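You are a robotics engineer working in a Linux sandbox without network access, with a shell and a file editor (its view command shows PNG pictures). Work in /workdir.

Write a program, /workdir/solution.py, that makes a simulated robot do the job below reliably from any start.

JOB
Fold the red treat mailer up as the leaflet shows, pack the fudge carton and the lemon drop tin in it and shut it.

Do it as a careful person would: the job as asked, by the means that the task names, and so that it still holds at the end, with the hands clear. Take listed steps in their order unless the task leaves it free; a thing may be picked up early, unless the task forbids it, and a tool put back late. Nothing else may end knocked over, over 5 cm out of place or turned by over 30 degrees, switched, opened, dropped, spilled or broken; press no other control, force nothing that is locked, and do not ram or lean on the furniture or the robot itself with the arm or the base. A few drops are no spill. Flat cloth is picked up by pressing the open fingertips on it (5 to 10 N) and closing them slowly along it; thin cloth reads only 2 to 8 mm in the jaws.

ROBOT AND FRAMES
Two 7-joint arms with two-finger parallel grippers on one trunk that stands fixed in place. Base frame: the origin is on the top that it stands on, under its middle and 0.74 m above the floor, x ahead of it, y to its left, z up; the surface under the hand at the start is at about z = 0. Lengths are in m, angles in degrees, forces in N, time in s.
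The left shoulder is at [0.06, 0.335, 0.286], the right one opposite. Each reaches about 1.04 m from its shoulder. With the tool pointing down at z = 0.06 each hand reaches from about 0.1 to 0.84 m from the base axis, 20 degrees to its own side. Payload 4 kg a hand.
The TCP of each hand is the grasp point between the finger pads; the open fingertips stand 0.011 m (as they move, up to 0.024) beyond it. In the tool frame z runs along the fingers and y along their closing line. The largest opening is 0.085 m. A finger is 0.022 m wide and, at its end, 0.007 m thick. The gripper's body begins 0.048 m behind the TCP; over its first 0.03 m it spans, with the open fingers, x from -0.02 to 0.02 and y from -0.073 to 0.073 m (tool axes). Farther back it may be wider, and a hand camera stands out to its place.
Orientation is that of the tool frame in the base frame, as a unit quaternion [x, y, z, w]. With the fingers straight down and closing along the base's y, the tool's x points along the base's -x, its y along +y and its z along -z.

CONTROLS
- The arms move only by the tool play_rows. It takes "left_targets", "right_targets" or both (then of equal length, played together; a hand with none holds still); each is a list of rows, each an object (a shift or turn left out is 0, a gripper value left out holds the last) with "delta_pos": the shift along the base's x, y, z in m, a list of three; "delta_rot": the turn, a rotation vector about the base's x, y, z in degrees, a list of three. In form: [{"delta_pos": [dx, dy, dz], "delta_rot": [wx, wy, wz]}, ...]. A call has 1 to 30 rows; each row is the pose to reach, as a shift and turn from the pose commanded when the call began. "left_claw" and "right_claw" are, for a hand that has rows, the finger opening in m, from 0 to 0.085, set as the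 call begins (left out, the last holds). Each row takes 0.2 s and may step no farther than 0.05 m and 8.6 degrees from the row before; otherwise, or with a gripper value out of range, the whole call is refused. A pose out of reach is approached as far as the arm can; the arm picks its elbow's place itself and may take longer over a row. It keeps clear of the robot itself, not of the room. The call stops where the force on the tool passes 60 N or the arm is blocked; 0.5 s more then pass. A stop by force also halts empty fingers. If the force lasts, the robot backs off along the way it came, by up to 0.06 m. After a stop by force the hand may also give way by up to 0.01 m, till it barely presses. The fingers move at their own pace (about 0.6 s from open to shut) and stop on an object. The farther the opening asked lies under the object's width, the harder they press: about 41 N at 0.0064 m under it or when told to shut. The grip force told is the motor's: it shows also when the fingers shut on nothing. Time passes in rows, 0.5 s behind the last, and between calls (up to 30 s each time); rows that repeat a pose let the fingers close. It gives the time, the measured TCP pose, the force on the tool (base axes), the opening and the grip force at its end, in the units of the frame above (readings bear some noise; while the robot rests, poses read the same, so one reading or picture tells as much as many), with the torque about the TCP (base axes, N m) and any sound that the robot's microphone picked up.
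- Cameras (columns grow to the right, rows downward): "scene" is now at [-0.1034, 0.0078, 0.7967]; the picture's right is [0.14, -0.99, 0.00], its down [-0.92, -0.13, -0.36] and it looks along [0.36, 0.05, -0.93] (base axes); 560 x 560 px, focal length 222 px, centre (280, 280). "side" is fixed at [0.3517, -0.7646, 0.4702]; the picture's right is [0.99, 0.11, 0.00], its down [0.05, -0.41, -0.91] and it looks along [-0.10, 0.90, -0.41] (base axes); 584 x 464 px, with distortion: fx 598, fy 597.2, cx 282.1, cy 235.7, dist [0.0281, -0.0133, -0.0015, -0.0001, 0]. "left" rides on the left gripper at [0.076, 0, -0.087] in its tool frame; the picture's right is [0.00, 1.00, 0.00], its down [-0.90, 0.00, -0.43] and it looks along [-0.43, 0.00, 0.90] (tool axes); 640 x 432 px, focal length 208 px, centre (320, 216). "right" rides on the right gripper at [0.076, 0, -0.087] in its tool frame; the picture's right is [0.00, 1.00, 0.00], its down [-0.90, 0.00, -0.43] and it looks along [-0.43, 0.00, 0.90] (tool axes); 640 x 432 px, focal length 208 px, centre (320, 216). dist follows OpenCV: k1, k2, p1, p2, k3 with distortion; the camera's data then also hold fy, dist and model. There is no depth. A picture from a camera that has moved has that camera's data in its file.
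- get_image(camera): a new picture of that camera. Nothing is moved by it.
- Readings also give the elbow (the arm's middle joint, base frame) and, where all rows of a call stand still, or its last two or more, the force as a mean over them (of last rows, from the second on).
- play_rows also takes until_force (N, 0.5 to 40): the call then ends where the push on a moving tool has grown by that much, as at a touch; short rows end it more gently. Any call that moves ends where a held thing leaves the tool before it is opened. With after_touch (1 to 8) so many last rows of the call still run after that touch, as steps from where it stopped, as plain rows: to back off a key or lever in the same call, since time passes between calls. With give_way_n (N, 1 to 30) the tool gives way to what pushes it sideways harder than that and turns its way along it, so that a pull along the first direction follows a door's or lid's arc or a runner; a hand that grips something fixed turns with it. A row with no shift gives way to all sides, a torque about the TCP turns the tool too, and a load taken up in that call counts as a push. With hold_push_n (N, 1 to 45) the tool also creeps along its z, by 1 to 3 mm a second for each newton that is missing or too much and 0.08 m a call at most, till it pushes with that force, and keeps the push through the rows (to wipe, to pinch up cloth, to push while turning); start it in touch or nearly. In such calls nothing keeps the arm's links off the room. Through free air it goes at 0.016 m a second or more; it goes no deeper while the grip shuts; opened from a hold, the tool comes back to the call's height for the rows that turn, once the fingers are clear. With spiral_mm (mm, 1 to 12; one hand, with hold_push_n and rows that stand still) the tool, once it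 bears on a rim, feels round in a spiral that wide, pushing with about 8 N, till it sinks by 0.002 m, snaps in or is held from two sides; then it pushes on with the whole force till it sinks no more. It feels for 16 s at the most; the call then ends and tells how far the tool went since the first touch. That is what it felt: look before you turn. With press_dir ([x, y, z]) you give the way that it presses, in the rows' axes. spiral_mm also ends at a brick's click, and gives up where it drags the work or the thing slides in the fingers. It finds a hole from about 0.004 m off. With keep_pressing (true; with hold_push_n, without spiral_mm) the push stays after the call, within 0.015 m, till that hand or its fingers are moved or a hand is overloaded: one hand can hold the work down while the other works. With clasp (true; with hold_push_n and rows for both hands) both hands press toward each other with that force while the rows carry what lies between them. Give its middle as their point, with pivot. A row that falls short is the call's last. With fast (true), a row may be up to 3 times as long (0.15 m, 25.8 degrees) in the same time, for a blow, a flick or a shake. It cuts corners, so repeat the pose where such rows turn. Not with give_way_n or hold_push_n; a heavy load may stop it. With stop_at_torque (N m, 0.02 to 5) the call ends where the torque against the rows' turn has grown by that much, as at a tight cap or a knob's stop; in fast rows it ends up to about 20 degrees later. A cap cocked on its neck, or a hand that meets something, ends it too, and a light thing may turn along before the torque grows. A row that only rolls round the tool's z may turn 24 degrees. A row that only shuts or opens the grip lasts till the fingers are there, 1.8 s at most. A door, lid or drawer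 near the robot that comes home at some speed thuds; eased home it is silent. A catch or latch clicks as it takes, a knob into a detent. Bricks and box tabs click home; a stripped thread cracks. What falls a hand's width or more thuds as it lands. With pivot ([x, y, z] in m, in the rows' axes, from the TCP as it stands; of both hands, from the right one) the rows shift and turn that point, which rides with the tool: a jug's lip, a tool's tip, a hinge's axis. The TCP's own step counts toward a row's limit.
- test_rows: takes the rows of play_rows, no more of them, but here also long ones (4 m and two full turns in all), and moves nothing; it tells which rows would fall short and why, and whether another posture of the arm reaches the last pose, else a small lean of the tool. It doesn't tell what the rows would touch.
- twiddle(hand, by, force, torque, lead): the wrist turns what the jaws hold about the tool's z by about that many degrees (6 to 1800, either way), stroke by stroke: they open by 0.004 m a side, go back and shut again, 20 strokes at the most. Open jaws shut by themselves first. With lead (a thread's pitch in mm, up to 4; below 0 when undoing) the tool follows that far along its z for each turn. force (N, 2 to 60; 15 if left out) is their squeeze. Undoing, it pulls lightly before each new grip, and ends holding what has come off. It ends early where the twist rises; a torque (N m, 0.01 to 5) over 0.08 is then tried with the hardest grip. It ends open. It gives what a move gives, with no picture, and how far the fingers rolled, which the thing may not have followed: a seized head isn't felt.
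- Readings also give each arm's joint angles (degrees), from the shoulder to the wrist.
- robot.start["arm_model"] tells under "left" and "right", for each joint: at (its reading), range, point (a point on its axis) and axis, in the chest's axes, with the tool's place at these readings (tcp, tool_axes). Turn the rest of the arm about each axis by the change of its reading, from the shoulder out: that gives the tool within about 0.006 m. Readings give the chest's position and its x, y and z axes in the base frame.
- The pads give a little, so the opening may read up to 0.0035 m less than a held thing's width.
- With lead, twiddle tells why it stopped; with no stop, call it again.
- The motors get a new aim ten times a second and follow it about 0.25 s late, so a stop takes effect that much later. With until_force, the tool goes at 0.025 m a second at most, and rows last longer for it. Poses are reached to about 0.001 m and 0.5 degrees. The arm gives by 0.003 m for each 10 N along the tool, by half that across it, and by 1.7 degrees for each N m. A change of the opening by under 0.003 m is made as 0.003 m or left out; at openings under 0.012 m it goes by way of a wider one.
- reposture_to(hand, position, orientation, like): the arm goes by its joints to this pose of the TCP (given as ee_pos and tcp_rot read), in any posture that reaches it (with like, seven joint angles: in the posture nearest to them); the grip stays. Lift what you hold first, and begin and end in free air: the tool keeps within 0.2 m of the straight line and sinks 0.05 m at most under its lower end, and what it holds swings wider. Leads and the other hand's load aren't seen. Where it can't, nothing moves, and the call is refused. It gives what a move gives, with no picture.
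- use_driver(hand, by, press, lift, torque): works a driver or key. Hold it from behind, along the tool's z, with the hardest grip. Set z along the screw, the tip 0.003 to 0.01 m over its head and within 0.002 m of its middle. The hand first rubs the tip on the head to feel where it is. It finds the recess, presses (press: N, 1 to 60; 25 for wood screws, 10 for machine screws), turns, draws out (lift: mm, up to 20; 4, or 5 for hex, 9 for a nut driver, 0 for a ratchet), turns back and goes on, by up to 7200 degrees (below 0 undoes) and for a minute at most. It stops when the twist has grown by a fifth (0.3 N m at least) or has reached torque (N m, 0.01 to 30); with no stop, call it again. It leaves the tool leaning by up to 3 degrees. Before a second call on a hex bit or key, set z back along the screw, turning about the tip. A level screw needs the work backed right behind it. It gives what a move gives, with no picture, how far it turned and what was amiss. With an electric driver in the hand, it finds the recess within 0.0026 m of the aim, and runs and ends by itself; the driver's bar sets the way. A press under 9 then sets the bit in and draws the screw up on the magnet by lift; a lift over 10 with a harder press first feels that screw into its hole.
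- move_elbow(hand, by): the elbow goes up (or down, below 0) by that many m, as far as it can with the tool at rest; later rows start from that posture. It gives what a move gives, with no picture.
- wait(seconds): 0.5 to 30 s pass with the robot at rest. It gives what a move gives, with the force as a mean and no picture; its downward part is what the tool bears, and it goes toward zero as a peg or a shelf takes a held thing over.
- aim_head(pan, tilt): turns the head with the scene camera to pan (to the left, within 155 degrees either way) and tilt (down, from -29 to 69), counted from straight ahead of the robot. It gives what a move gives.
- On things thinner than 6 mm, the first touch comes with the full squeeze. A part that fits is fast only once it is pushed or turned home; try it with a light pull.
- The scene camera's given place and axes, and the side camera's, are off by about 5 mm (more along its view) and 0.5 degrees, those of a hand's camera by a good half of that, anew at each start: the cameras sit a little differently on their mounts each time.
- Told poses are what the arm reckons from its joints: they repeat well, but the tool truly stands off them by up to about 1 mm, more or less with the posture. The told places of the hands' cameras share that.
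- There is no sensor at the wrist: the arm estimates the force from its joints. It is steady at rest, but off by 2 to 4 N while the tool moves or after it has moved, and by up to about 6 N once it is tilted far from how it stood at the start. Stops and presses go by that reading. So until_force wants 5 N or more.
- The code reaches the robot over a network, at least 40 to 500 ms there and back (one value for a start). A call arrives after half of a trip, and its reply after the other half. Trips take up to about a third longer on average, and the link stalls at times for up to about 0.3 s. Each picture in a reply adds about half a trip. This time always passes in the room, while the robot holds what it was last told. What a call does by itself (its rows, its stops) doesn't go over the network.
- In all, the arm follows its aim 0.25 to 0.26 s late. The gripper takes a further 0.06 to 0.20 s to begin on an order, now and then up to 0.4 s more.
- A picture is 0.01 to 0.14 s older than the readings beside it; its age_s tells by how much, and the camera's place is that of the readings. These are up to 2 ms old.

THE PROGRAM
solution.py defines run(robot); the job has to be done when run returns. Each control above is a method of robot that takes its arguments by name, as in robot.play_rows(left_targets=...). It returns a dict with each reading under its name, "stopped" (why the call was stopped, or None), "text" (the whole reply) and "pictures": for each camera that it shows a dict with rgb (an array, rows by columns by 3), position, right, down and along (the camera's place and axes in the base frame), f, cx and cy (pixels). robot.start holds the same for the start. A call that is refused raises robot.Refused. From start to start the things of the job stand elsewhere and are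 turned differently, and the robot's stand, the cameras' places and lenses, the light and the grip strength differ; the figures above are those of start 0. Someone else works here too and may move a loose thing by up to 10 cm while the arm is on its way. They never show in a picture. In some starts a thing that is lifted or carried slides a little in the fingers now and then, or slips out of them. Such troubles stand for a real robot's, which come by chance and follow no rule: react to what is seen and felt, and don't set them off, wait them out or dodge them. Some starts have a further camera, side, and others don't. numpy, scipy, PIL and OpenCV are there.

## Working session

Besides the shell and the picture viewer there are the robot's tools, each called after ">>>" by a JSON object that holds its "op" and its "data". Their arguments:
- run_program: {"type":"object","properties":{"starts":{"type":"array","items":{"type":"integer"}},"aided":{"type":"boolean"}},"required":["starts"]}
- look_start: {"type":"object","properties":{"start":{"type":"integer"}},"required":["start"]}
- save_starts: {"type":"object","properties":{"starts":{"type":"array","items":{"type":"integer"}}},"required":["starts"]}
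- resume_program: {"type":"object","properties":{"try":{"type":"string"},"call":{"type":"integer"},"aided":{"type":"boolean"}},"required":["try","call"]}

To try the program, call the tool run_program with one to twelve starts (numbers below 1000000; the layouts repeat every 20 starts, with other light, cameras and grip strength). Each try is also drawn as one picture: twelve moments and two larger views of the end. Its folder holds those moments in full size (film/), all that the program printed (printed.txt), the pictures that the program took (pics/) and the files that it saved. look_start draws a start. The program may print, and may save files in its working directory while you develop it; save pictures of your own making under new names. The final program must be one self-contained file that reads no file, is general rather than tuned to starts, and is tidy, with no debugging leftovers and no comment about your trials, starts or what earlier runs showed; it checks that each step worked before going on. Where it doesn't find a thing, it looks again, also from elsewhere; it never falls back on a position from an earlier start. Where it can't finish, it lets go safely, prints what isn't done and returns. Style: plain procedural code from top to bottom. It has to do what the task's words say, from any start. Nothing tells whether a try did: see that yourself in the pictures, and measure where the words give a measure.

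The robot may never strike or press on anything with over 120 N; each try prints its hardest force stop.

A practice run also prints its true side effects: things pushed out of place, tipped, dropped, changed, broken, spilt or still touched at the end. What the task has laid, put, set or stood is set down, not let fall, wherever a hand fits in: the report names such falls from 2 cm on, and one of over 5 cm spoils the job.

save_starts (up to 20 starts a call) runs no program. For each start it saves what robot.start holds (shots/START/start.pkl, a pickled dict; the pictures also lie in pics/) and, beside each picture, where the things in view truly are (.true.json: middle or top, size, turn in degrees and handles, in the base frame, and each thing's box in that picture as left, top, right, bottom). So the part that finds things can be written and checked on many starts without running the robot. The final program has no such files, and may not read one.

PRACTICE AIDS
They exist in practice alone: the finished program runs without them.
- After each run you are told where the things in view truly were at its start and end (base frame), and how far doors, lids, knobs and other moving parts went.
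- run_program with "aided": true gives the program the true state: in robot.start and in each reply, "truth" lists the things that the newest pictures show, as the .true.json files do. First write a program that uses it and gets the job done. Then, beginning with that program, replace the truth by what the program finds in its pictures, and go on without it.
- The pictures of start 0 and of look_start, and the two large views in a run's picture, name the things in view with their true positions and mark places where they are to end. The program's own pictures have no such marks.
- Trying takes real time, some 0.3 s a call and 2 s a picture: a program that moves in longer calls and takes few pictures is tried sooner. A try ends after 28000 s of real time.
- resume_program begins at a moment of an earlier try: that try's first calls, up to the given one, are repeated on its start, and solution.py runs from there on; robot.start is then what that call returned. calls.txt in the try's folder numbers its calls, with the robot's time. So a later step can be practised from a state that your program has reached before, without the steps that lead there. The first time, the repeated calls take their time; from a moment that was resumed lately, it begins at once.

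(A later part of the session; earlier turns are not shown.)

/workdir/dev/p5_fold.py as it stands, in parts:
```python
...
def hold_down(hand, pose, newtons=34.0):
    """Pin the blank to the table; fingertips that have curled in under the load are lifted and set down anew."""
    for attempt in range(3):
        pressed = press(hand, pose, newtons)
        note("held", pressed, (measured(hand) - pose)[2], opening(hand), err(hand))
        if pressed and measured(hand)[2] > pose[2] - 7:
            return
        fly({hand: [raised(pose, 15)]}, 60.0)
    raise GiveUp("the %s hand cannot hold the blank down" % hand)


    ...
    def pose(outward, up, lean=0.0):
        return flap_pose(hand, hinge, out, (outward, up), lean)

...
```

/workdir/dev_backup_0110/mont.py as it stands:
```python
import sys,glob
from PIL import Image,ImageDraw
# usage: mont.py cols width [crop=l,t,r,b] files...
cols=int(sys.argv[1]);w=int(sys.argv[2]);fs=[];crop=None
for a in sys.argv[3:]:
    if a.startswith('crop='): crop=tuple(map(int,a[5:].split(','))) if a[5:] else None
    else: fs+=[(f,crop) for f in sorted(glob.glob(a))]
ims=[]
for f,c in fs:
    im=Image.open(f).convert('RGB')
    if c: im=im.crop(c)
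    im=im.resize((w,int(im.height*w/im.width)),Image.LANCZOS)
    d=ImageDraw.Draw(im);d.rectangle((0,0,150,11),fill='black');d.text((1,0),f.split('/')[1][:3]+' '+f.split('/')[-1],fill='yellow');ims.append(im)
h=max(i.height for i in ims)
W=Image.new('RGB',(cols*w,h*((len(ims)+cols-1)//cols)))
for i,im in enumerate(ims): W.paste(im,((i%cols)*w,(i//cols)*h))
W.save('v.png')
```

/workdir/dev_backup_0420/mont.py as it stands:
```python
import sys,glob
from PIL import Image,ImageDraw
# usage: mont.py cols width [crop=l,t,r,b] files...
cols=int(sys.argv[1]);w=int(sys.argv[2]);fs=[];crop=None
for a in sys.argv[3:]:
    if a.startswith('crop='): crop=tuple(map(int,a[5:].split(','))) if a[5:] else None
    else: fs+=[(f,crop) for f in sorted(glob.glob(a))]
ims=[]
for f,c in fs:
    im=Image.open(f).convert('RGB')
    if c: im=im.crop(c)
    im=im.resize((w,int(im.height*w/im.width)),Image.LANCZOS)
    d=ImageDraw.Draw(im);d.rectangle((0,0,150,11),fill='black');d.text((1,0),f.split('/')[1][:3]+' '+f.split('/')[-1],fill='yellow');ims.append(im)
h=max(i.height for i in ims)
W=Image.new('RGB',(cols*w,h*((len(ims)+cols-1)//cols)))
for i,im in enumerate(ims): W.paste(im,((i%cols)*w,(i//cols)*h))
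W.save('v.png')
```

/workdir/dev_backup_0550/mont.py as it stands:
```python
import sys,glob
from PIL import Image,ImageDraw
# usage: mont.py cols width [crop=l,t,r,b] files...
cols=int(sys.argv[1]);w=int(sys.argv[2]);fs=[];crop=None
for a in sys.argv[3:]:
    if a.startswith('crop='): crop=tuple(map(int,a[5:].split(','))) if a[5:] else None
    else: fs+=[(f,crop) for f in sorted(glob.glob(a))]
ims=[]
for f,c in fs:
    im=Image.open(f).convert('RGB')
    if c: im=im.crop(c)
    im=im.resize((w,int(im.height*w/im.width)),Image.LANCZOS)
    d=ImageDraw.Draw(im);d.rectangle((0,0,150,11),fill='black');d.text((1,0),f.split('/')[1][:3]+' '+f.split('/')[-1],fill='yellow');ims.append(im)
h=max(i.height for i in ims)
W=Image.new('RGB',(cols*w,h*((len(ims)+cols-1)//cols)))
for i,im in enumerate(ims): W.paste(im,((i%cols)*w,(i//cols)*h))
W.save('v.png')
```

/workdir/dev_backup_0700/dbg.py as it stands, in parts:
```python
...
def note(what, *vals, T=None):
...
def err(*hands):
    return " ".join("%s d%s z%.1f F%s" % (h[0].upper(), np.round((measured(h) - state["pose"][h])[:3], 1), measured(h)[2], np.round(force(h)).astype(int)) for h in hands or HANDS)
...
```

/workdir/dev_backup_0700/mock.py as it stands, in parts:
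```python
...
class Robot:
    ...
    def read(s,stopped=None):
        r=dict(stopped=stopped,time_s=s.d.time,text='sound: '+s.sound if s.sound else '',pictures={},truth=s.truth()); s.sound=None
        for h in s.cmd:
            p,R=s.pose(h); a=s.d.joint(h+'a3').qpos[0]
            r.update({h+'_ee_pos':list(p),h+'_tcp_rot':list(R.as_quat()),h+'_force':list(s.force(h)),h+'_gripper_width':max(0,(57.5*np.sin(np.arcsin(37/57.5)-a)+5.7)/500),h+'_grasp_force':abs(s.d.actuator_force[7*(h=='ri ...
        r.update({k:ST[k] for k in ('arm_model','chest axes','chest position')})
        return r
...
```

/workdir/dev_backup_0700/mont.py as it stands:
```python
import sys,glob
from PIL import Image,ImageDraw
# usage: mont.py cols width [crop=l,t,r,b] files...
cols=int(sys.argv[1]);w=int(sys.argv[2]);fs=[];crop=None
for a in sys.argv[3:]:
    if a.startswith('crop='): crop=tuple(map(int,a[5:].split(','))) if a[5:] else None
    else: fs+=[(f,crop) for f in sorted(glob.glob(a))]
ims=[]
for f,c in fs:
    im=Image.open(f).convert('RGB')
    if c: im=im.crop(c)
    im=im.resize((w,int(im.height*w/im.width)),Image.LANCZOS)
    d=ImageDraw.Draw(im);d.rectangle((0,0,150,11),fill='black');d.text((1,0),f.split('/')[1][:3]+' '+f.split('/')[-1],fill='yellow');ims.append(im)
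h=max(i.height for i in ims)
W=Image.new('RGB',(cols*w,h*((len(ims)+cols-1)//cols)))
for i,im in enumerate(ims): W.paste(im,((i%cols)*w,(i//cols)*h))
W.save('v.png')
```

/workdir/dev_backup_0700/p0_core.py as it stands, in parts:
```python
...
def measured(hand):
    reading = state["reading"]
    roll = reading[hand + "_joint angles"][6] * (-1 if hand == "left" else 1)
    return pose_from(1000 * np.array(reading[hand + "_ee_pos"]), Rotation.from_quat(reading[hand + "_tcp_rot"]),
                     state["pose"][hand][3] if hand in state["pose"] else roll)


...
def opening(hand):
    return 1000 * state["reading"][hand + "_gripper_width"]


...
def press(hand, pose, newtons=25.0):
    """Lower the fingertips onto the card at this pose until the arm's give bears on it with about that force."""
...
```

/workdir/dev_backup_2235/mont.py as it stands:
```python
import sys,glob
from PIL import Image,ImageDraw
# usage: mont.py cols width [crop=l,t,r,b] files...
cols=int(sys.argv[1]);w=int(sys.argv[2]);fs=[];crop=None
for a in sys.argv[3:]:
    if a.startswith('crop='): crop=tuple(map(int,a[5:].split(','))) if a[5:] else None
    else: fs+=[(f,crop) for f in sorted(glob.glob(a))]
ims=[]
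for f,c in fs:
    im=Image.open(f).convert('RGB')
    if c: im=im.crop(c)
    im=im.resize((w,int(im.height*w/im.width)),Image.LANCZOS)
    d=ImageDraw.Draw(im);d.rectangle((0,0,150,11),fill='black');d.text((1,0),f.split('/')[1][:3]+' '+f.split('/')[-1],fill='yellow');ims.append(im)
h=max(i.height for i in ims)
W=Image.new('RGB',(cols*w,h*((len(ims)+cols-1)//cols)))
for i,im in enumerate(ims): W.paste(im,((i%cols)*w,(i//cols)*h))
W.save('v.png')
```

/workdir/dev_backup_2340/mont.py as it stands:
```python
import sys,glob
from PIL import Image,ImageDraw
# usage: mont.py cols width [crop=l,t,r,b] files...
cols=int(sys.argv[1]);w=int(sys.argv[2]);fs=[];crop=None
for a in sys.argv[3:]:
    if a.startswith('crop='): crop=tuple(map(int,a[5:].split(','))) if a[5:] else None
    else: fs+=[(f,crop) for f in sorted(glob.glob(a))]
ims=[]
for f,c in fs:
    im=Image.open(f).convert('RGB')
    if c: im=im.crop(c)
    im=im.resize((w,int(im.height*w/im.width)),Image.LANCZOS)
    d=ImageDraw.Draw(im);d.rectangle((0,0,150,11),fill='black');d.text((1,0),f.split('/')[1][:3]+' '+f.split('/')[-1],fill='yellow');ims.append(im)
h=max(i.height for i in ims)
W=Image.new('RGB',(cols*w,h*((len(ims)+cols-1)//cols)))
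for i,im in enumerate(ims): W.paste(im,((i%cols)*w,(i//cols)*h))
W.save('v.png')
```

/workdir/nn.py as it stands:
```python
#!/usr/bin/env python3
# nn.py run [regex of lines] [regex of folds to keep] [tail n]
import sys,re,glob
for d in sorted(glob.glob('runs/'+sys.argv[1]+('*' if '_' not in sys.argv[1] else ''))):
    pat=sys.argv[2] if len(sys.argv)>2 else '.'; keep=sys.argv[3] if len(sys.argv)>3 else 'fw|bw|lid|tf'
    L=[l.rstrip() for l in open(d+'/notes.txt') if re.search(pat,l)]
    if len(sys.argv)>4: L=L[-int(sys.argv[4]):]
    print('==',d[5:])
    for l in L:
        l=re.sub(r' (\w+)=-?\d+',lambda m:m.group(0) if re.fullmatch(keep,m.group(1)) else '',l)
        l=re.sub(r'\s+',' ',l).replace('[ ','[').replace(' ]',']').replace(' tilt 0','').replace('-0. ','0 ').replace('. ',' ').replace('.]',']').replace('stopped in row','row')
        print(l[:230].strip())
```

>>> {"op": "resume_program", "data": {"try": "093_start673", "call": 86}}

```text
start 673: the program ran to its end; ended at 178 s after 23 calls; force stops 0; side effects: treat box right inner is still touched; picture: runs/096_start673/film.png
truly, at the start (base frame, m): red treat mailer middle [0.36, -0.087, 0.002], turned -29.0 degrees; fudge carton middle [0.44, -0.376, 0.009], turned -93.0 degrees; red treat mailer inside top [0.362, -0.084, 0.003], turned -29.0 degrees; lemon drop tin middle [0.256, -0.338, 0.009], turned -63.0 degrees; red treat mailer back wall middle [0.399, -0.017, 0.002], turned to -0.0 degrees (shut 90.0, open 0.0); red treat mailer lid middle [0.438, 0.052, 0.002], turned to -0.0 degrees (shut 90.0, open 0.0); red treat mailer left back ear middle [0.3, 0.037, 0.002], turned to 0.0 degrees (shut 90.0, open 0.0); red treat mailer left lid wing middle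 [0.348, 0.103, 0.002], turned to 0.0 degrees (shut 90.0, open 0.0); red treat mailer left outer wall middle [0.253, -0.027, 0.002], turned to -0.0 degrees (shut 90.0, open 0.0); red treat mailer right back ear middle [0.497, -0.073, 0.002], turned to 0.0 degrees (shut 90.0, open 0.0); red treat mailer left wall top middle [0.225, -0.011, 0.002], turned to -0.0 degrees (shut 90.0, open 0.0); red treat mailer right lid wing middle [0.528, 0.002, 0.002], turned to 0.0 degrees (shut 90.0, open 0.0); red treat mailer tuck flap middle [0.475, 0.118, 0.002], turned to -0.0 degrees (shut 90.0, open 0.0); red treat mailer front wall middle [0.321, -0.157, 0.002], turned to 0.0 degrees (shut 90.0, open 0.0); red treat mailer right outer wall middle [0.467, -0.147, 0.002], turned to -0.0 degrees (shut 90.0, open 0.0); red treat mailer left inner wall middle [0.197, 0.004, 0.002], turned to -0.0 degrees (shut 90.0, open 0.0)
truly, at the end (base frame, m): red treat mailer middle [0.289, -0.104, 0.002], turned -2.0 degrees; fudge carton middle [0.44, -0.376, 0.009], turned -93.0 degrees; red treat mailer inside top [0.289, -0.1, 0.003], turned -2.0 degrees; lemon drop tin middle [0.335, -0.32, 0.009], turned -59.0 degrees; red treat mailer right inner wall middle [0.475, -0.109, 0.001], turned to 1.2 degrees (shut 90.0, open 0.0); red treat mailer right wall top middle [0.444, -0.108, 0.001], turned to -1.0 degrees (shut 90.0, open 0.0); red treat mailer right outer wall middle [0.411, -0.108, 0.002], turned to -0.0 degrees (shut 90.0, open 0.0); red treat mailer right back ear middle [0.403, -0.052, 0.029], turned to -0.7 degrees (shut 90.0, open 0.0); red treat mailer right front ear middle [0.399, -0.165, 0.029], turned to -12.8 degrees (shut 90.0, open 0.0); red treat mailer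 right lid wing middle [0.394, -0.041, 0.109], turned to 0.3 degrees (shut 90.0, open 0.0); red treat mailer lid middle [0.291, -0.038, 0.109], turned to 0.9 degrees (shut 90.0, open 0.0); red treat mailer back wall middle [0.291, -0.048, 0.03], turned to 81.8 degrees (shut 90.0, open 0.0); red treat mailer tuck flap middle [0.291, -0.042, 0.181], turned to 30.8 degrees (shut 90.0, open 0.0); red treat mailer front wall middle [0.287, -0.157, 0.03], turned to 87.0 degrees (shut 90.0, open 0.0); red treat mailer left lid wing middle [0.188, -0.035, 0.109], turned to 0.2 degrees (shut 90.0, open 0.0); red treat mailer left back ear middle [0.178, -0.045, 0.029], turned to -0.7 degrees (shut 90.0, open 0.0)
truly, parts that move: red treat mailer back wall turns from 90 (shut) to 0 (open) degrees: -0 at the start, -0 to 139.7 on the way, 81.8 at the end; red treat mailer lid turns from 90 (shut) to 0 (open) degrees: -0 at the start, -0 to 2.3 on the way, 0.9 at the end; red treat mailer left back ear turns from 90 (shut) to 0 (open) degrees: 0 at the start, -7.3 to 0.1 on the way, -0.7 at the end; red treat mailer left lid wing turns from 90 (shut) to 0 (open) degrees: 0 at the start, 0 to 0.2 on the way, 0.2 at the end; red treat mailer left outer wall turns from 90 (shut) to 0 (open) degrees: -0 at the start, -0 to -0 on the way, -0 at the end; red treat mailer right back ear turns from 90 (shut) to 0 (open) degrees: 0 at the start, -7.3 to 0.1 on the way, -0.7 at the end; red treat mailer left wall top turns from 90 (shut) to 0 (open) degrees: -0 at the start, -0 to -0 on the way, -0 at the end; red treat mailer right lid wing turns from 90 (shut) to 0 (open) degrees: 0 at the start, 0 to 0.3 on the way, 0.3 at the end
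```

```bash
cd /workdir && cat runs/096_start673/notes.txt; ls runs/096_start673/pics; ./nn.py 079 'swung' | head -30
```

```text
 150 #3 held True -1.3 85.7 R d[ 0.5  0.  15.7] z14.8 F[-9 -3 34]
 157 #8 FOLD bw~35 
 157 #11 LOC [78 69 15] moved [0.8 0.  0.2] bw~36
 175 #15 swung L d[0.8 1.5 2.1] z45.9 F[1 4 5] R d[ 1.3  0.1 15.6] z14.7 F[-8 -1 33] 86.0
 177 #19 FOLD bw~85 
 177 #22 LOC [76 47 22] moved [ 1.4 -0.4  0.1] bw~82
112_right.json
112_right.png
116_scene.json
116_scene.png
117_scene.json
117_scene.png
118_left.json
118_left.png
119_right.json
119_right.png
125_right.json
125_right.png
127_scene.json
127_scene.png
129_scene.json
129_scene.png
130_scene.json
130_scene.png
131_left.json
131_left.png
132_right.json
132_right.png
133_right.json
133_right.pngbash: ./nn.py: Permission denied
```

```bash
cd /workdir && python3 dev/mont.py 3 500 runs/096_start673/pics/112_right.png runs/096_start673/pics/125_right.png runs/096_start673/pics/133_right.png; for r in runs/07[5-9]* runs/08[0-2]*; do grep -h -A3 swung $r/notes.txt 2>/dev/null | grep -v FOLD | cut -c1-120; done | head -40
```

```text
 227 #110 swung L d[0.6 1.2 2.6] z46.4 F[0 1 2] R d[ 0.8  1.7 19.2] z16.3 F[-8 -3 39]
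     > #113 stopped in row 3 (right hand): the held thing left the tool; the commanded pose  
 248 #120 LOC [81 72 84] moved [ 1.  -0.3 -0.2] bw~81 | off -0.3 -1.0 -0.1 tilt 0 bw=81 fw=87 lfe=-13 rfe=-13 tf=31
 206 #114 swung L d[1.2 1.  1.5] z45.3 F[4 2 4] R d[ 1.4  1.9 19.6] z16.6 F[-8 -3 40]
     > #117 stopped in row 3 (right hand): the held thing left the tool; the commanded pose  
 224 #124 LOC [69 71 75] moved [-1.3 -2.1  0. ] bw~81 | off 1.4 -0.7 0.2 tilt 0 bw=82 fw=87 lfe=-13 rfe=-13 tf=31
 247 #113 swung L d[0.  0.8 2.4] z46.2 F[1 4 5] R d[ 0.7  1.2 15. ] z15.7 F[-7 -2 33]
     > #116 stopped in row 3 (right hand): the held thing left the tool; the commanded pose  
 269 #123 LOC [94 76 75] moved [ 0.7 -2.1 -0.1] bw~81 | off -0.4 -0.2 0.6 tilt 0 bw=82 fw=87 lfe=-12 rfe=-12 tf=31
 206 #114 swung L d[0.2 1.7 1.9] z45.7 F[0 6 3] R d[ 0.9  1.4 16.8] z17.5 F[-9 -3 35]
     > #117 stopped in row 3 (right hand): the held thing left the tool; the commanded pose  
 226 #124 LOC [88 70 80] moved [-0.  -0.6  0.5] bw~82 | off 2.0 -0.1 0.2 tilt 0 bw=82 fw=87 lfe=-13 rfe=-13 tf=31
 202 #124 swung L d[-0.   1.1  2.8] z46.6 F[-2  5  4] R d[ 1.   1.7 20. ] z17.3 F[-10  -5  41]
     > #127 stopped in row 3 (right hand): the held thing left the tool; the commanded pose  
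 221 #134 LOC [95 81 88] moved [ 0.5 -1.2 -0. ] bw~81 | off -0.5 -0.4 -0.3 tilt 0 bw=82 fw=87 lfe=-13 rfe=-13 tf=31
 203 #116 swung L d[0.4 1.2 2.1] z45.9 F[-2  5  5] R d[ 0.7  1.6 20. ] z17.0 F[-9 -4 40]
     > #119 stopped in row 3 (right hand): the held thing left the tool; the commanded pose  
 222 #126 LOC [84 81 83] moved [ 0.6 -0.4  0.1] bw~81 | off 0.3 -1.3 0.3 tilt 0 bw=82 fw=87 lfe=-13 rfe=-13 tf=31
 240 #123 swung L d[0.8 1.  1.9] z45.7 F[-1  7  4] R d[ 0.7  1.8 17.9] z15.0 F[-9 -3 38]
     > #126 stopped in row 3 (right hand): the held thing left the tool; the commanded pose  
 261 #133 LOC [79 78 81] moved [1.2 0.  0.4] bw~82 | off 0.5 -0.3 0.2 tilt 0 bw=83 fw=87 lfe=-13 rfe=-13 tf=31
 188 #114 swung L d[0.8 1.9 1.2] z45.0 F[0 6 2] R d[ 1.   0.9 19.3] z16.6 F[-11  -4  41]
     > #117 stopped in row 3 (right hand): the held thing left the tool; the commanded pose  
 207 #124 LOC [66 76 86] moved [-0.1 -2.5  0.7] bw~81 | off -0.1 0.7 0.5 tilt 0 bw=82 fw=87 lfe=-12 rfe=-12 tf=30
 201 #124 swung L d[0.1 0.1 2.2] z46.0 F[-1  7  6] R d[ 1.5  0.7 18.6] z15.6 F[-8 -1 37]
     > #127 stopped in row 3 (right hand): the held thing left the tool; the commanded pose  
 218 #131 GIVEUP it found no way there; nothing moved | off 1.4 -4.8 1.2 tilt 0 bw=82 fw=87 lfe=-13 rfe=-13 tf=33
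 200 #112 swung L d[0.  0.3 2.9] z46.7 F[1 7 7] R d[ 1.3  0.4 17.1] z10.3 F[-8 -4 34]
     > #115 stopped in row 3 (right hand): the held thing left the tool; the commanded pose  
     > #118 SHORT left 7 
```

View /workdir/v.png

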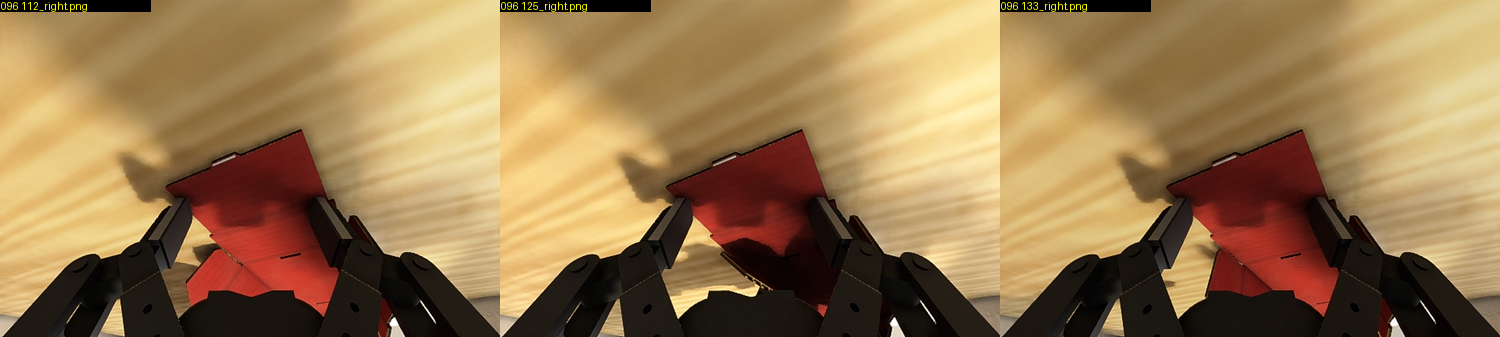

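```bash
cd /workdir && python3 - <<'P'
p='dev/p5_fold.py'; s=open(p).read()
s=s.replace('''        pressed = press(hand, pose, newtons)
        note("held", pressed, (measured(hand) - pose)[2], opening(hand), err(hand))
        if pressed and measured(hand)[2] > pose[2] - 7:
''','''        press(hand, pose, newtons)
        note("held", (measured(hand) - pose)[2], opening(hand), err(hand))
        if measured(hand)[2] > pose[2] - 7:
''')
open(p,'w').write(s)
P
./mk.sh
```

```text
(no output)
```

>>> {"op": "run_program", "data": {"starts": [813,825,800,821,842,863,884,906,927,948,969,998]}}

```text
start 813: the program ran to its end; ended at 663 s after 399 calls; force stops 0; side effects: none; picture: runs/097_start813/film.png
truly, at the start (base frame, m): red treat mailer middle [0.36, -0.087, 0.002], turned -29.0 degrees; fudge carton middle [0.44, -0.376, 0.009], turned -93.0 degrees; red treat mailer inside top [0.362, -0.084, 0.003], turned -29.0 degrees; lemon drop tin middle [0.256, -0.338, 0.009], turned -63.0 degrees; red treat mailer right back ear middle [0.497, -0.073, 0.002], turned to 0.0 degrees (shut 90.0, open 0.0); red treat mailer right outer wall middle [0.467, -0.147, 0.002], turned to -0.0 degrees (shut 90.0, open 0.0); red treat mailer right wall top middle [0.495, -0.163, 0.002], turned to -0.0 degrees (shut 90.0, open 0.0); red treat mailer back wall middle [0.399, -0.017, 0.002], turned to -0.0 degrees (shut 90.0, open 0.0); red treat mailer right inner wall middle [0.522, -0.178, 0.002], turned to -0.0 degrees (shut 90.0, open 0.0); red treat mailer right lid wing middle [0.528, 0.002, 0.002], turned to 0.0 degrees (shut 90.0, open 0.0); red treat mailer right front ear middle [0.419, -0.211, 0.002], turned to -0.0 degrees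 (shut 90.0, open 0.0); red treat mailer lid middle [0.438, 0.052, 0.002], turned to -0.0 degrees (shut 90.0, open 0.0); red treat mailer front wall middle [0.321, -0.157, 0.002], turned to 0.0 degrees (shut 90.0, open 0.0); mailer leaflet middle [0.694, -0.149, 0.133], turned -90.0 degrees; red treat mailer left back ear middle [0.3, 0.037, 0.002], turned to 0.0 degrees (shut 90.0, open 0.0); red treat mailer left outer wall middle [0.253, -0.027, 0.002], turned to -0.0 degrees (shut 90.0, open 0.0)
truly, at the end (base frame, m): red treat mailer middle [0.393, -0.016, 0.002], turned 180.0 degrees; fudge carton middle [0.423, -0.028, 0.012], turned -180.0 degrees; red treat mailer inside top [0.393, -0.02, 0.003], turned 180.0 degrees; lemon drop tin middle [0.342, -0.011, 0.012], turned -63.0 degrees; red treat mailer right wall top middle [0.303, -0.016, 0.059], turned to 91.7 degrees (shut 90.0, open 0.0); red treat mailer back wall middle [0.393, -0.067, 0.031], turned to 91.2 degrees (shut 90.0, open 0.0); red treat mailer lid middle [0.393, -0.016, 0.057], turned to 91.5 degrees (shut 90.0, open 0.0); red treat mailer right back ear middle [0.303, -0.044, 0.029], turned to 89.4 degrees (shut 90.0, open 0.0); red treat mailer right lid wing middle [0.312, -0.017, 0.036], turned to 92.7 degrees (shut 90.0, open 0.0); red treat mailer front wall middle [0.393, 0.036, 0.03], turned to 89.3 degrees (shut 90.0, open 0.0); red treat mailer right inner wall middle [0.307, -0.016, 0.031], turned to 87.6 degrees (shut 90.0, open 0.0); red treat mailer tuck flap middle [0.393, 0.033, 0.029], turned to 88.1 degrees (shut 90.0, open 0.0); red treat mailer right outer wall middle [0.3, -0.016, 0.031], turned to 89.5 degrees (shut 90.0, open 0.0); red treat mailer right front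 ear middle [0.303, 0.014, 0.029], turned to 89.4 degrees (shut 90.0, open 0.0); red treat mailer left wall top middle [0.484, -0.016, 0.059], turned to 92.6 degrees (shut 90.0, open 0.0); red treat mailer left back ear middle [0.483, -0.044, 0.029], turned to 89.5 degrees (shut 90.0, open 0.0)
truly, parts that move: red treat mailer right back ear turns from 90 (shut) to 0 (open) degrees: 0 at the start, -8.8 to 146.3 on the way, 89.4 at the end; red treat mailer right outer wall turns from 90 (shut) to 0 (open) degrees: -0 at the start, -0.1 to 90.5 on the way, 89.5 at the end; red treat mailer right wall top turns from 90 (shut) to 0 (open) degrees: -0 at the start, -0.9 to 99 on the way, 91.7 at the end; red treat mailer back wall turns from 90 (shut) to 0 (open) degrees: -0 at the start, -0 to 140.4 on the way, 91.2 at the end; red treat mailer right inner wall turns from 90 (shut) to 0 (open) degrees: -0 at the start, -0 to 99.1 on the way, 87.6 at the end; red treat mailer right lid wing turns from 90 (shut) to 0 (open) degrees: 0 at the start, -0.6 to 163.9 on the way, 92.7 at the end; red treat mailer right front ear turns from 90 (shut) to 0 (open) degrees: -0 at the start, -27.9 to 160.4 on the way, 89.4 at the end; red treat mailer lid turns from 90 (shut) to 0 (open) degrees: -0 at the start, -20.4 to 91.5 on the way, 91.5 at the end
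The mailer is folded, packed and shut.

start 825: the program ran to its end; ended at 618 s after 426 calls; force stops 0; side effects: none; picture: runs/097_start825/film.png
truly, at the start (base frame, m): red treat mailer middle [0.249, 0.139, 0.002], turned -96.0 degrees; fudge carton middle [0.251, -0.114, 0.009], turned -162.0 degrees; red treat mailer inside top [0.253, 0.138, 0.003], turned -96.0 degrees; lemon drop tin middle [0.362, -0.204, 0.009], turned 10.0 degrees; mailer leaflet middle [0.699, 0.212, 0.133], turned -91.0 degrees; red treat mailer left lid wing middle [0.418, 0.225, 0.002], turned to 0.0 degrees (shut 90.0, open 0.0); red treat mailer tuck flap middle [0.482, 0.115, 0.002], turned to -0.0 degrees (shut 90.0, open 0.0); red treat mailer right lid wing middle [0.397, 0.02, 0.002], turned to 0.0 degrees (shut 90.0, open 0.0); red treat mailer lid middle [0.407, 0.123, 0.002], turned to -0.0 degrees (shut 90.0, open 0.0); red treat mailer left back ear middle [0.339, 0.243, 0.002], turned to 0.0 degrees (shut 90.0, open 0.0); red treat mailer right back ear middle [0.316, 0.019, 0.002], turned to 0.0 degrees (shut 90.0, open 0.0); red treat mailer back wall middle [0.329, 0.131, 0.002], turned to -0.0 degrees (shut 90.0, open 0.0); red treat mailer right inner wall middle [0.23, -0.047, 0.002], turned to -0.0 degrees (shut 90.0, open 0.0); red treat mailer right wall top middle [0.233, -0.015, 0.002], turned to -0.0 degrees (shut 90.0, open 0.0); red treat mailer left outer wall middle [0.261, 0.261, 0.002], turned to -0.0 degrees (shut 90.0, open 0.0); red treat mailer left wall top middle [0.264, 0.293, 0.002], turned to -0.0 degrees (shut 90.0, open 0.0)
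truly, at the end (base frame, m): red treat mailer middle [0.395, -0.009, 0.002], turned -179.0 degrees; fudge carton middle [0.422, -0.006, 0.012], turned -180.0 degrees; red treat mailer inside top [0.395, -0.013, 0.003], turned -179.0 degrees; lemon drop tin middle [0.345, -0.004, 0.012], turned -62.0 degrees; red treat mailer right wall top middle [0.305, -0.011, 0.059], turned to 91.9 degrees (shut 90.0, open 0.0); red treat mailer back wall middle [0.396, -0.06, 0.031], turned to 91.2 degrees (shut 90.0, open 0.0); red treat mailer lid middle [0.395, -0.01, 0.057], turned to 91.5 degrees (shut 90.0, open 0.0); red treat mailer right back ear middle [0.305, -0.04, 0.029], turned to 89.5 degrees (shut 90.0, open 0.0); red treat mailer front wall middle [0.394, 0.042, 0.03], turned to 89.3 degrees (shut 90.0, open 0.0); red treat mailer tuck flap middle [0.394, 0.039, 0.029], turned to 88.1 degrees (shut 90.0, open 0.0); red treat mailer right lid wing middle [0.314, -0.012, 0.036], turned to 92.0 degrees (shut 90.0, open 0.0); red treat mailer right front ear middle [0.304, 0.018, 0.029], turned to 89.4 degrees (shut 90.0, open 0.0); red treat mailer right inner wall middle [0.308, -0.011, 0.031], turned to 87.3 degrees (shut 90.0, open 0.0); red treat mailer right outer wall middle [0.301, -0.012, 0.031], turned to 89.5 degrees (shut 90.0, open 0.0); red treat mailer left wall top middle [0.485, -0.007, 0.059], turned to 93.2 degrees (shut 90.0, open 0.0); red treat mailer left back ear middle [0.486, -0.036, 0.029], turned to 89.5 degrees (shut 90.0, open 0.0)
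truly, parts that move: red treat mailer left lid wing turns from 90 (shut) to 0 (open) degrees: 0 at the start, 0 to 161.9 on the way, 91.3 at the end; red treat mailer tuck flap turns from 90 (shut) to 0 (open) degrees: -0 at the start, -5.7 to 118.4 on the way, 88.1 at the end; red treat mailer right lid wing turns from 90 (shut) to 0 (open) degrees: 0 at the start, -0.8 to 163.5 on the way, 92 at the end; red treat mailer lid turns from 90 (shut) to 0 (open) degrees: -0 at the start, -21.1 to 91.5 on the way, 91.5 at the end; red treat mailer left back ear turns from 90 (shut) to 0 (open) degrees: 0 at the start, -9.3 to 145.6 on the way, 89.5 at the end; red treat mailer right back ear turns from 90 (shut) to 0 (open) degrees: 0 at the start, -9.3 to 147.3 on the way, 89.5 at the end; red treat mailer back wall turns from 90 (shut) to 0 (open) degrees: -0 at the start, -0 to 140.6 on the way, 91.2 at the end; red treat mailer right inner wall turns from 90 (shut) to 0 (open) degrees: -0 at the start, -0 to 109.4 on the way, 87.3 at the end
The mailer is folded, packed and shut.

start 800: the program ran to its end; ended at 657 s after 397 calls; force stops 0; side effects: none; picture: runs/097_start800/film.png
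truly, at the start (base frame, m): red treat mailer middle [0.297, 0.115, 0.002], turned -28.0 degrees; fudge carton middle [0.249, -0.233, 0.009], turned -180.0 degrees; red treat mailer inside top [0.299, 0.119, 0.003], turned -28.0 degrees; lemon drop tin middle [0.233, -0.081, 0.009], turned 96.0 degrees; red treat mailer right back ear middle [0.433, 0.133, 0.002], turned to 0.0 degrees (shut 90.0, open 0.0); red treat mailer right lid wing middle [0.463, 0.209, 0.002], turned to 0.0 degrees (shut 90.0, open 0.0); red treat mailer right front ear middle [0.36, -0.007, 0.002], turned to -0.0 degrees (shut 90.0, open 0.0); red treat mailer right outer wall middle [0.405, 0.058, 0.002], turned to -0.0 degrees (shut 90.0, open 0.0); red treat mailer back wall middle [0.335, 0.187, 0.002], turned to -0.0 degrees (shut 90.0, open 0.0); red treat mailer right wall top middle [0.434, 0.043, 0.002], turned to -0.0 degrees (shut 90.0, open 0.0); mailer leaflet middle [0.681, 0.2, 0.133], turned -91.0 degrees; red treat mailer lid middle [0.371, 0.257, 0.002], turned to -0.0 degrees (shut 90.0, open 0.0); red treat mailer right inner wall middle [0.462, 0.029, 0.002], turned to -0.0 degrees (shut 90.0, open 0.0); red treat mailer tuck flap middle [0.406, 0.323, 0.002], turned to -0.0 degrees (shut 90.0, open 0.0); red treat mailer front wall middle [0.26, 0.044, 0.002], turned to 0.0 degrees (shut 90.0, open 0.0); red treat mailer left lid wing middle [0.28, 0.305, 0.002], turned to 0.0 degrees (shut 90.0, open 0.0)
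truly, at the end (base frame, m): red treat mailer middle [0.395, -0.012, 0.002], turned 180.0 degrees; lemon drop tin middle [0.344, -0.013, 0.012], turned 43.0 degrees; red treat mailer right wall top middle [0.304, -0.012, 0.06], turned to 90.6 degrees (shut 90.0, open 0.0); red treat mailer back wall middle [0.395, -0.063, 0.031], turned to 91.2 degrees (shut 90.0, open 0.0); red treat mailer lid middle [0.395, -0.012, 0.057], turned to 91.5 degrees (shut 90.0, open 0.0); red treat mailer right back ear middle [0.304, -0.04, 0.029], turned to 89.4 degrees (shut 90.0, open 0.0); red treat mailer front wall middle [0.395, 0.04, 0.03], turned to 89.3 degrees (shut 90.0, open 0.0); red treat mailer right lid wing middle [0.313, -0.013, 0.036], turned to 91.4 degrees (shut 90.0, open 0.0); red treat mailer tuck flap middle [0.395, 0.037, 0.029], turned to 88.1 degrees (shut 90.0, open 0.0); red treat mailer right front ear middle [0.305, 0.018, 0.029], turned to 89.4 degrees (shut 90.0, open 0.0); red treat mailer right inner wall middle [0.308, -0.012, 0.031], turned to 88.7 degrees (shut 90.0, open 0.0); red treat mailer right outer wall middle [0.301, -0.012, 0.031], turned to 89.5 degrees (shut 90.0, open 0.0); red treat mailer left wall top middle [0.485, -0.012, 0.059], turned to 92.5 degrees (shut 90.0, open 0.0); red treat mailer left back ear middle [0.485, -0.041, 0.029], turned to 89.5 degrees (shut 90.0, open 0.0); red treat mailer left lid wing middle [0.477, -0.013, 0.036], turned to 88.9 degrees (shut 90.0, open 0.0); red treat mailer left inner wall middle [0.481, -0.012, 0.031], turned to 86.8 degrees (shut 90.0, open 0.0)
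truly, parts that move: red treat mailer right back ear turns from 90 (shut) to 0 (open) degrees: 0 at the start, -8.1 to 147.8 on the way, 89.4 at the end; red treat mailer right lid wing turns from 90 (shut) to 0 (open) degrees: 0 at the start, -0.8 to 161.6 on the way, 91.4 at the end; red treat mailer right front ear turns from 90 (shut) to 0 (open) degrees: -0 at the start, -27.4 to 160.2 on the way, 89.4 at the end; red treat mailer right outer wall turns from 90 (shut) to 0 (open) degrees: -0 at the start, -0.3 to 90.4 on the way, 89.5 at the end; red treat mailer back wall turns from 90 (shut) to 0 (open) degrees: -0 at the start, -0 to 140 on the way, 91.2 at the end; red treat mailer right wall top turns from 90 (shut) to 0 (open) degrees: -0 at the start, -1 to 98.9 on the way, 90.6 at the end; red treat mailer lid turns from 90 (shut) to 0 (open) degrees: -0 at the start, -18 to 91.5 on the way, 91.5 at the end; red treat mailer right inner wall turns from 90 (shut) to 0 (open) degrees: -0 at the start, -0 to 110.5 on the way, 88.7 at the end
The mailer is folded, packed and shut.

start 821: the program ran to its end; ended at 722 s after 445 calls; force stops 0; side effects: none; picture: runs/097_start821/film.png
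truly, at the start (base frame, m): red treat mailer middle [0.201, -0.024, 0.002], turned -136.0 degrees; fudge carton middle [0.197, -0.305, 0.009], turned -114.0 degrees; red treat mailer inside top [0.204, -0.027, 0.003], turned -136.0 degrees; lemon drop tin middle [0.383, -0.338, 0.009], turned -173.0 degrees; mailer leaflet middle [0.623, -0.082, 0.133], turned -84.0 degrees; red treat mailer left lid wing middle [0.387, -0.068, 0.002], turned to 0.0 degrees (shut 90.0, open 0.0); red treat mailer left back ear middle [0.337, -0.003, 0.002], turned to 0.0 degrees (shut 90.0, open 0.0); red treat mailer tuck flap middle [0.365, -0.193, 0.002], turned to -0.0 degrees (shut 90.0, open 0.0); red treat mailer lid middle [0.312, -0.139, 0.002], turned to -0.0 degrees (shut 90.0, open 0.0); red treat mailer left inner wall middle [0.335, 0.105, 0.002], turned to -0.0 degrees (shut 90.0, open 0.0); red treat mailer left wall top middle [0.313, 0.083, 0.002], turned to -0.0 degrees (shut 90.0, open 0.0); red treat mailer left outer wall middle [0.29, 0.061, 0.002], turned to -0.0 degrees (shut 90.0, open 0.0); red treat mailer back wall middle [0.257, -0.082, 0.002], turned to -0.0 degrees (shut 90.0, open 0.0)
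truly, at the end (base frame, m): red treat mailer middle [0.394, -0.016, 0.002], turned 180.0 degrees; fudge carton middle [0.425, -0.035, 0.012], turned 178.0 degrees; red treat mailer inside top [0.394, -0.02, 0.003], turned 180.0 degrees; lemon drop tin middle [0.345, -0.014, 0.012], turned 49.0 degrees; red treat mailer right wall top middle [0.304, -0.015, 0.059], turned to 91.2 degrees (shut 90.0, open 0.0); red treat mailer back wall middle [0.394, -0.067, 0.031], turned to 91.2 degrees (shut 90.0, open 0.0); red treat mailer lid middle [0.394, -0.016, 0.057], turned to 91.5 degrees (shut 90.0, open 0.0); red treat mailer right back ear middle [0.304, -0.044, 0.029], turned to 89.4 degrees (shut 90.0, open 0.0); red treat mailer right lid wing middle [0.313, -0.016, 0.036], turned to 92.5 degrees (shut 90.0, open 0.0); red treat mailer front wall middle [0.394, 0.036, 0.03], turned to 89.3 degrees (shut 90.0, open 0.0); red treat mailer tuck flap middle [0.394, 0.033, 0.029], turned to 88.0 degrees (shut 90.0, open 0.0); red treat mailer right inner wall middle [0.308, -0.015, 0.031], turned to 88.1 degrees (shut 90.0, open 0.0); red treat mailer right outer wall middle [0.301, -0.015, 0.031], turned to 89.5 degrees (shut 90.0, open 0.0); red treat mailer right front ear middle [0.304, 0.014, 0.029], turned to 89.4 degrees (shut 90.0, open 0.0); red treat mailer left wall top middle [0.484, -0.016, 0.059], turned to 92.1 degrees (shut 90.0, open 0.0); red treat mailer left back ear middle [0.484, -0.045, 0.029], turned to 89.5 degrees (shut 90.0, open 0.0)
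truly, parts that move: red treat mailer left lid wing turns from 90 (shut) to 0 (open) degrees: 0 at the start, -0.2 to 159.3 on the way, 89.9 at the end; red treat mailer left back ear turns from 90 (shut) to 0 (open) degrees: 0 at the start, -8.7 to 149.7 on the way, 89.5 at the end; red treat mailer tuck flap turns from 90 (shut) to 0 (open) degrees: -0 at the start, -4.9 to 114.9 on the way, 88 at the end; red treat mailer lid turns from 90 (shut) to 0 (open) degrees: -0 at the start, -17.7 to 91.5 on the way, 91.5 at the end; red treat mailer left inner wall turns from 90 (shut) to 0 (open) degrees: -0 at the start, -0 to 109.7 on the way, 87.2 at the end; red treat mailer left wall top turns from 90 (shut) to 0 (open) degrees: -0 at the start, -0 to 98.5 on the way, 92.1 at the end; red treat mailer left outer wall turns from 90 (shut) to 0 (open) degrees: -0 at the start, -0 to 90.5 on the way, 89.5 at the end; red treat mailer back wall turns from 90 (shut) to 0 (open) degrees: -0 at the start, -0 to 140.3 on the way, 91.2 at the end
The mailer is folded, packed and shut.

start 842: the program ran to its end; ended at 601 s after 349 calls; force stops 0; side effects: none; picture: runs/097_start842/film.png
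truly, at the start (base frame, m): red treat mailer middle [0.272, -0.136, 0.002], turned 63.0 degrees; fudge carton middle [0.098, 0.208, 0.009], turned 16.0 degrees; red treat mailer inside top [0.269, -0.134, 0.003], turned 63.0 degrees; lemon drop tin middle [0.201, 0.141, 0.009], turned -149.0 degrees; red treat mailer right inner wall middle [0.358, 0.029, 0.002], turned to -0.0 degrees (shut 90.0, open 0.0); red treat mailer right wall top middle [0.344, 0.001, 0.002], turned to -0.0 degrees (shut 90.0, open 0.0); red treat mailer front wall middle [0.343, -0.173, 0.002], turned to 0.0 degrees (shut 90.0, open 0.0); red treat mailer right outer wall middle [0.329, -0.027, 0.002], turned to -0.0 degrees (shut 90.0, open 0.0); red treat mailer right front ear middle [0.394, -0.073, 0.002], turned to -0.0 degrees (shut 90.0, open 0.0); red treat mailer left front ear middle [0.291, -0.272, 0.002], turned to -0.0 degrees (shut 90.0, open 0.0); red treat mailer right back ear middle [0.254, 0.0, 0.002], turned to 0.0 degrees (shut 90.0, open 0.0); red treat mailer right lid wing middle [0.178, 0.029, 0.002], turned to 0.0 degrees (shut 90.0, open 0.0); red treat mailer left outer wall middle [0.216, -0.245, 0.002], turned to -0.0 degrees (shut 90.0, open 0.0); red treat mailer left wall top middle [0.201, -0.274, 0.002], turned to -0.0 degrees (shut 90.0, open 0.0); red treat mailer left inner wall middle [0.186, -0.301, 0.002], turned to -0.0 degrees (shut 90.0, open 0.0); red treat mailer back wall middle [0.201, -0.099, 0.002], turned to -0.0 degrees (shut 90.0, open 0.0)
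truly, at the end (base frame, m): red treat mailer middle [0.417, -0.072, 0.002], turned 114.0 degrees; fudge carton middle [0.39, -0.052, 0.012], turned 116.0 degrees; red treat mailer inside top [0.413, -0.074, 0.003], turned 114.0 degrees; lemon drop tin middle [0.433, -0.117, 0.012], turned 17.0 degrees; red treat mailer left lid wing middle [0.411, -0.188, 0.11], turned to 0.1 degrees (shut 90.0, open 0.0); red treat mailer tuck flap middle [0.377, -0.09, 0.182], turned to 31.1 degrees (shut 90.0, open 0.0); red treat mailer lid middle [0.368, -0.094, 0.109], turned to -3.2 degrees (shut 90.0, open 0.0); red treat mailer left wall top middle [0.454, -0.154, 0.059], turned to 93.6 degrees (shut 90.0, open 0.0); red treat mailer left back ear middle [0.428, -0.166, 0.029], turned to 89.4 degrees (shut 90.0, open 0.0); red treat mailer left outer wall middle [0.456, -0.157, 0.031], turned to 89.5 degrees (shut 90.0, open 0.0); red treat mailer left inner wall middle [0.453, -0.151, 0.031], turned to 85.7 degrees (shut 90.0, open 0.0); red treat mailer left front ear middle [0.481, -0.142, 0.029], turned to 89.4 degrees (shut 90.0, open 0.0); red treat mailer back wall middle [0.37, -0.093, 0.031], turned to 90.4 degrees (shut 90.0, open 0.0); red treat mailer right lid wing middle [0.325, 0.0, 0.11], turned to -0.6 degrees (shut 90.0, open 0.0); red treat mailer front wall middle [0.464, -0.051, 0.03], turned to 89.4 degrees (shut 90.0, open 0.0); red treat mailer right wall top middle [0.38, 0.01, 0.06], turned to 89.0 degrees (shut 90.0, open 0.0)
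truly, parts that move: red treat mailer right inner wall turns from 90 (shut) to 0 (open) degrees: -0 at the start, -0 to 109 on the way, 90.2 at the end; red treat mailer right wall top turns from 90 (shut) to 0 (open) degrees: -0 at the start, -1 to 99 on the way, 89 at the end; red treat mailer front wall turns from 90 (shut) to 0 (open) degrees: 0 at the start, 0 to 147 on the way, 89.4 at the end; red treat mailer right outer wall turns from 90 (shut) to 0 (open) degrees: -0 at the start, -0.2 to 90.4 on the way, 89.5 at the end; red treat mailer right front ear turns from 90 (shut) to 0 (open) degrees: -0 at the start, -27.9 to 159.4 on the way, 89.4 at the end; red treat mailer left front ear turns from 90 (shut) to 0 (open) degrees: -0 at the start, -27.9 to 161.7 on the way, 89.4 at the end; red treat mailer right back ear turns from 90 (shut) to 0 (open) degrees: 0 at the start, -6.7 to 143.9 on the way, 89.4 at the end; red treat mailer right lid wing turns from 90 (shut) to 0 (open) degrees: 0 at the start, -0.7 to 1.6 on the way, -0.6 at the end
Stopped because the tin lies too near the box to be picked up. Not done: packing the carton and the tin, shutting the lid.

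start 863: the program ran to its end; ended at 662 s after 451 calls; force stops 0; side effects: none; picture: runs/097_start863/film.png
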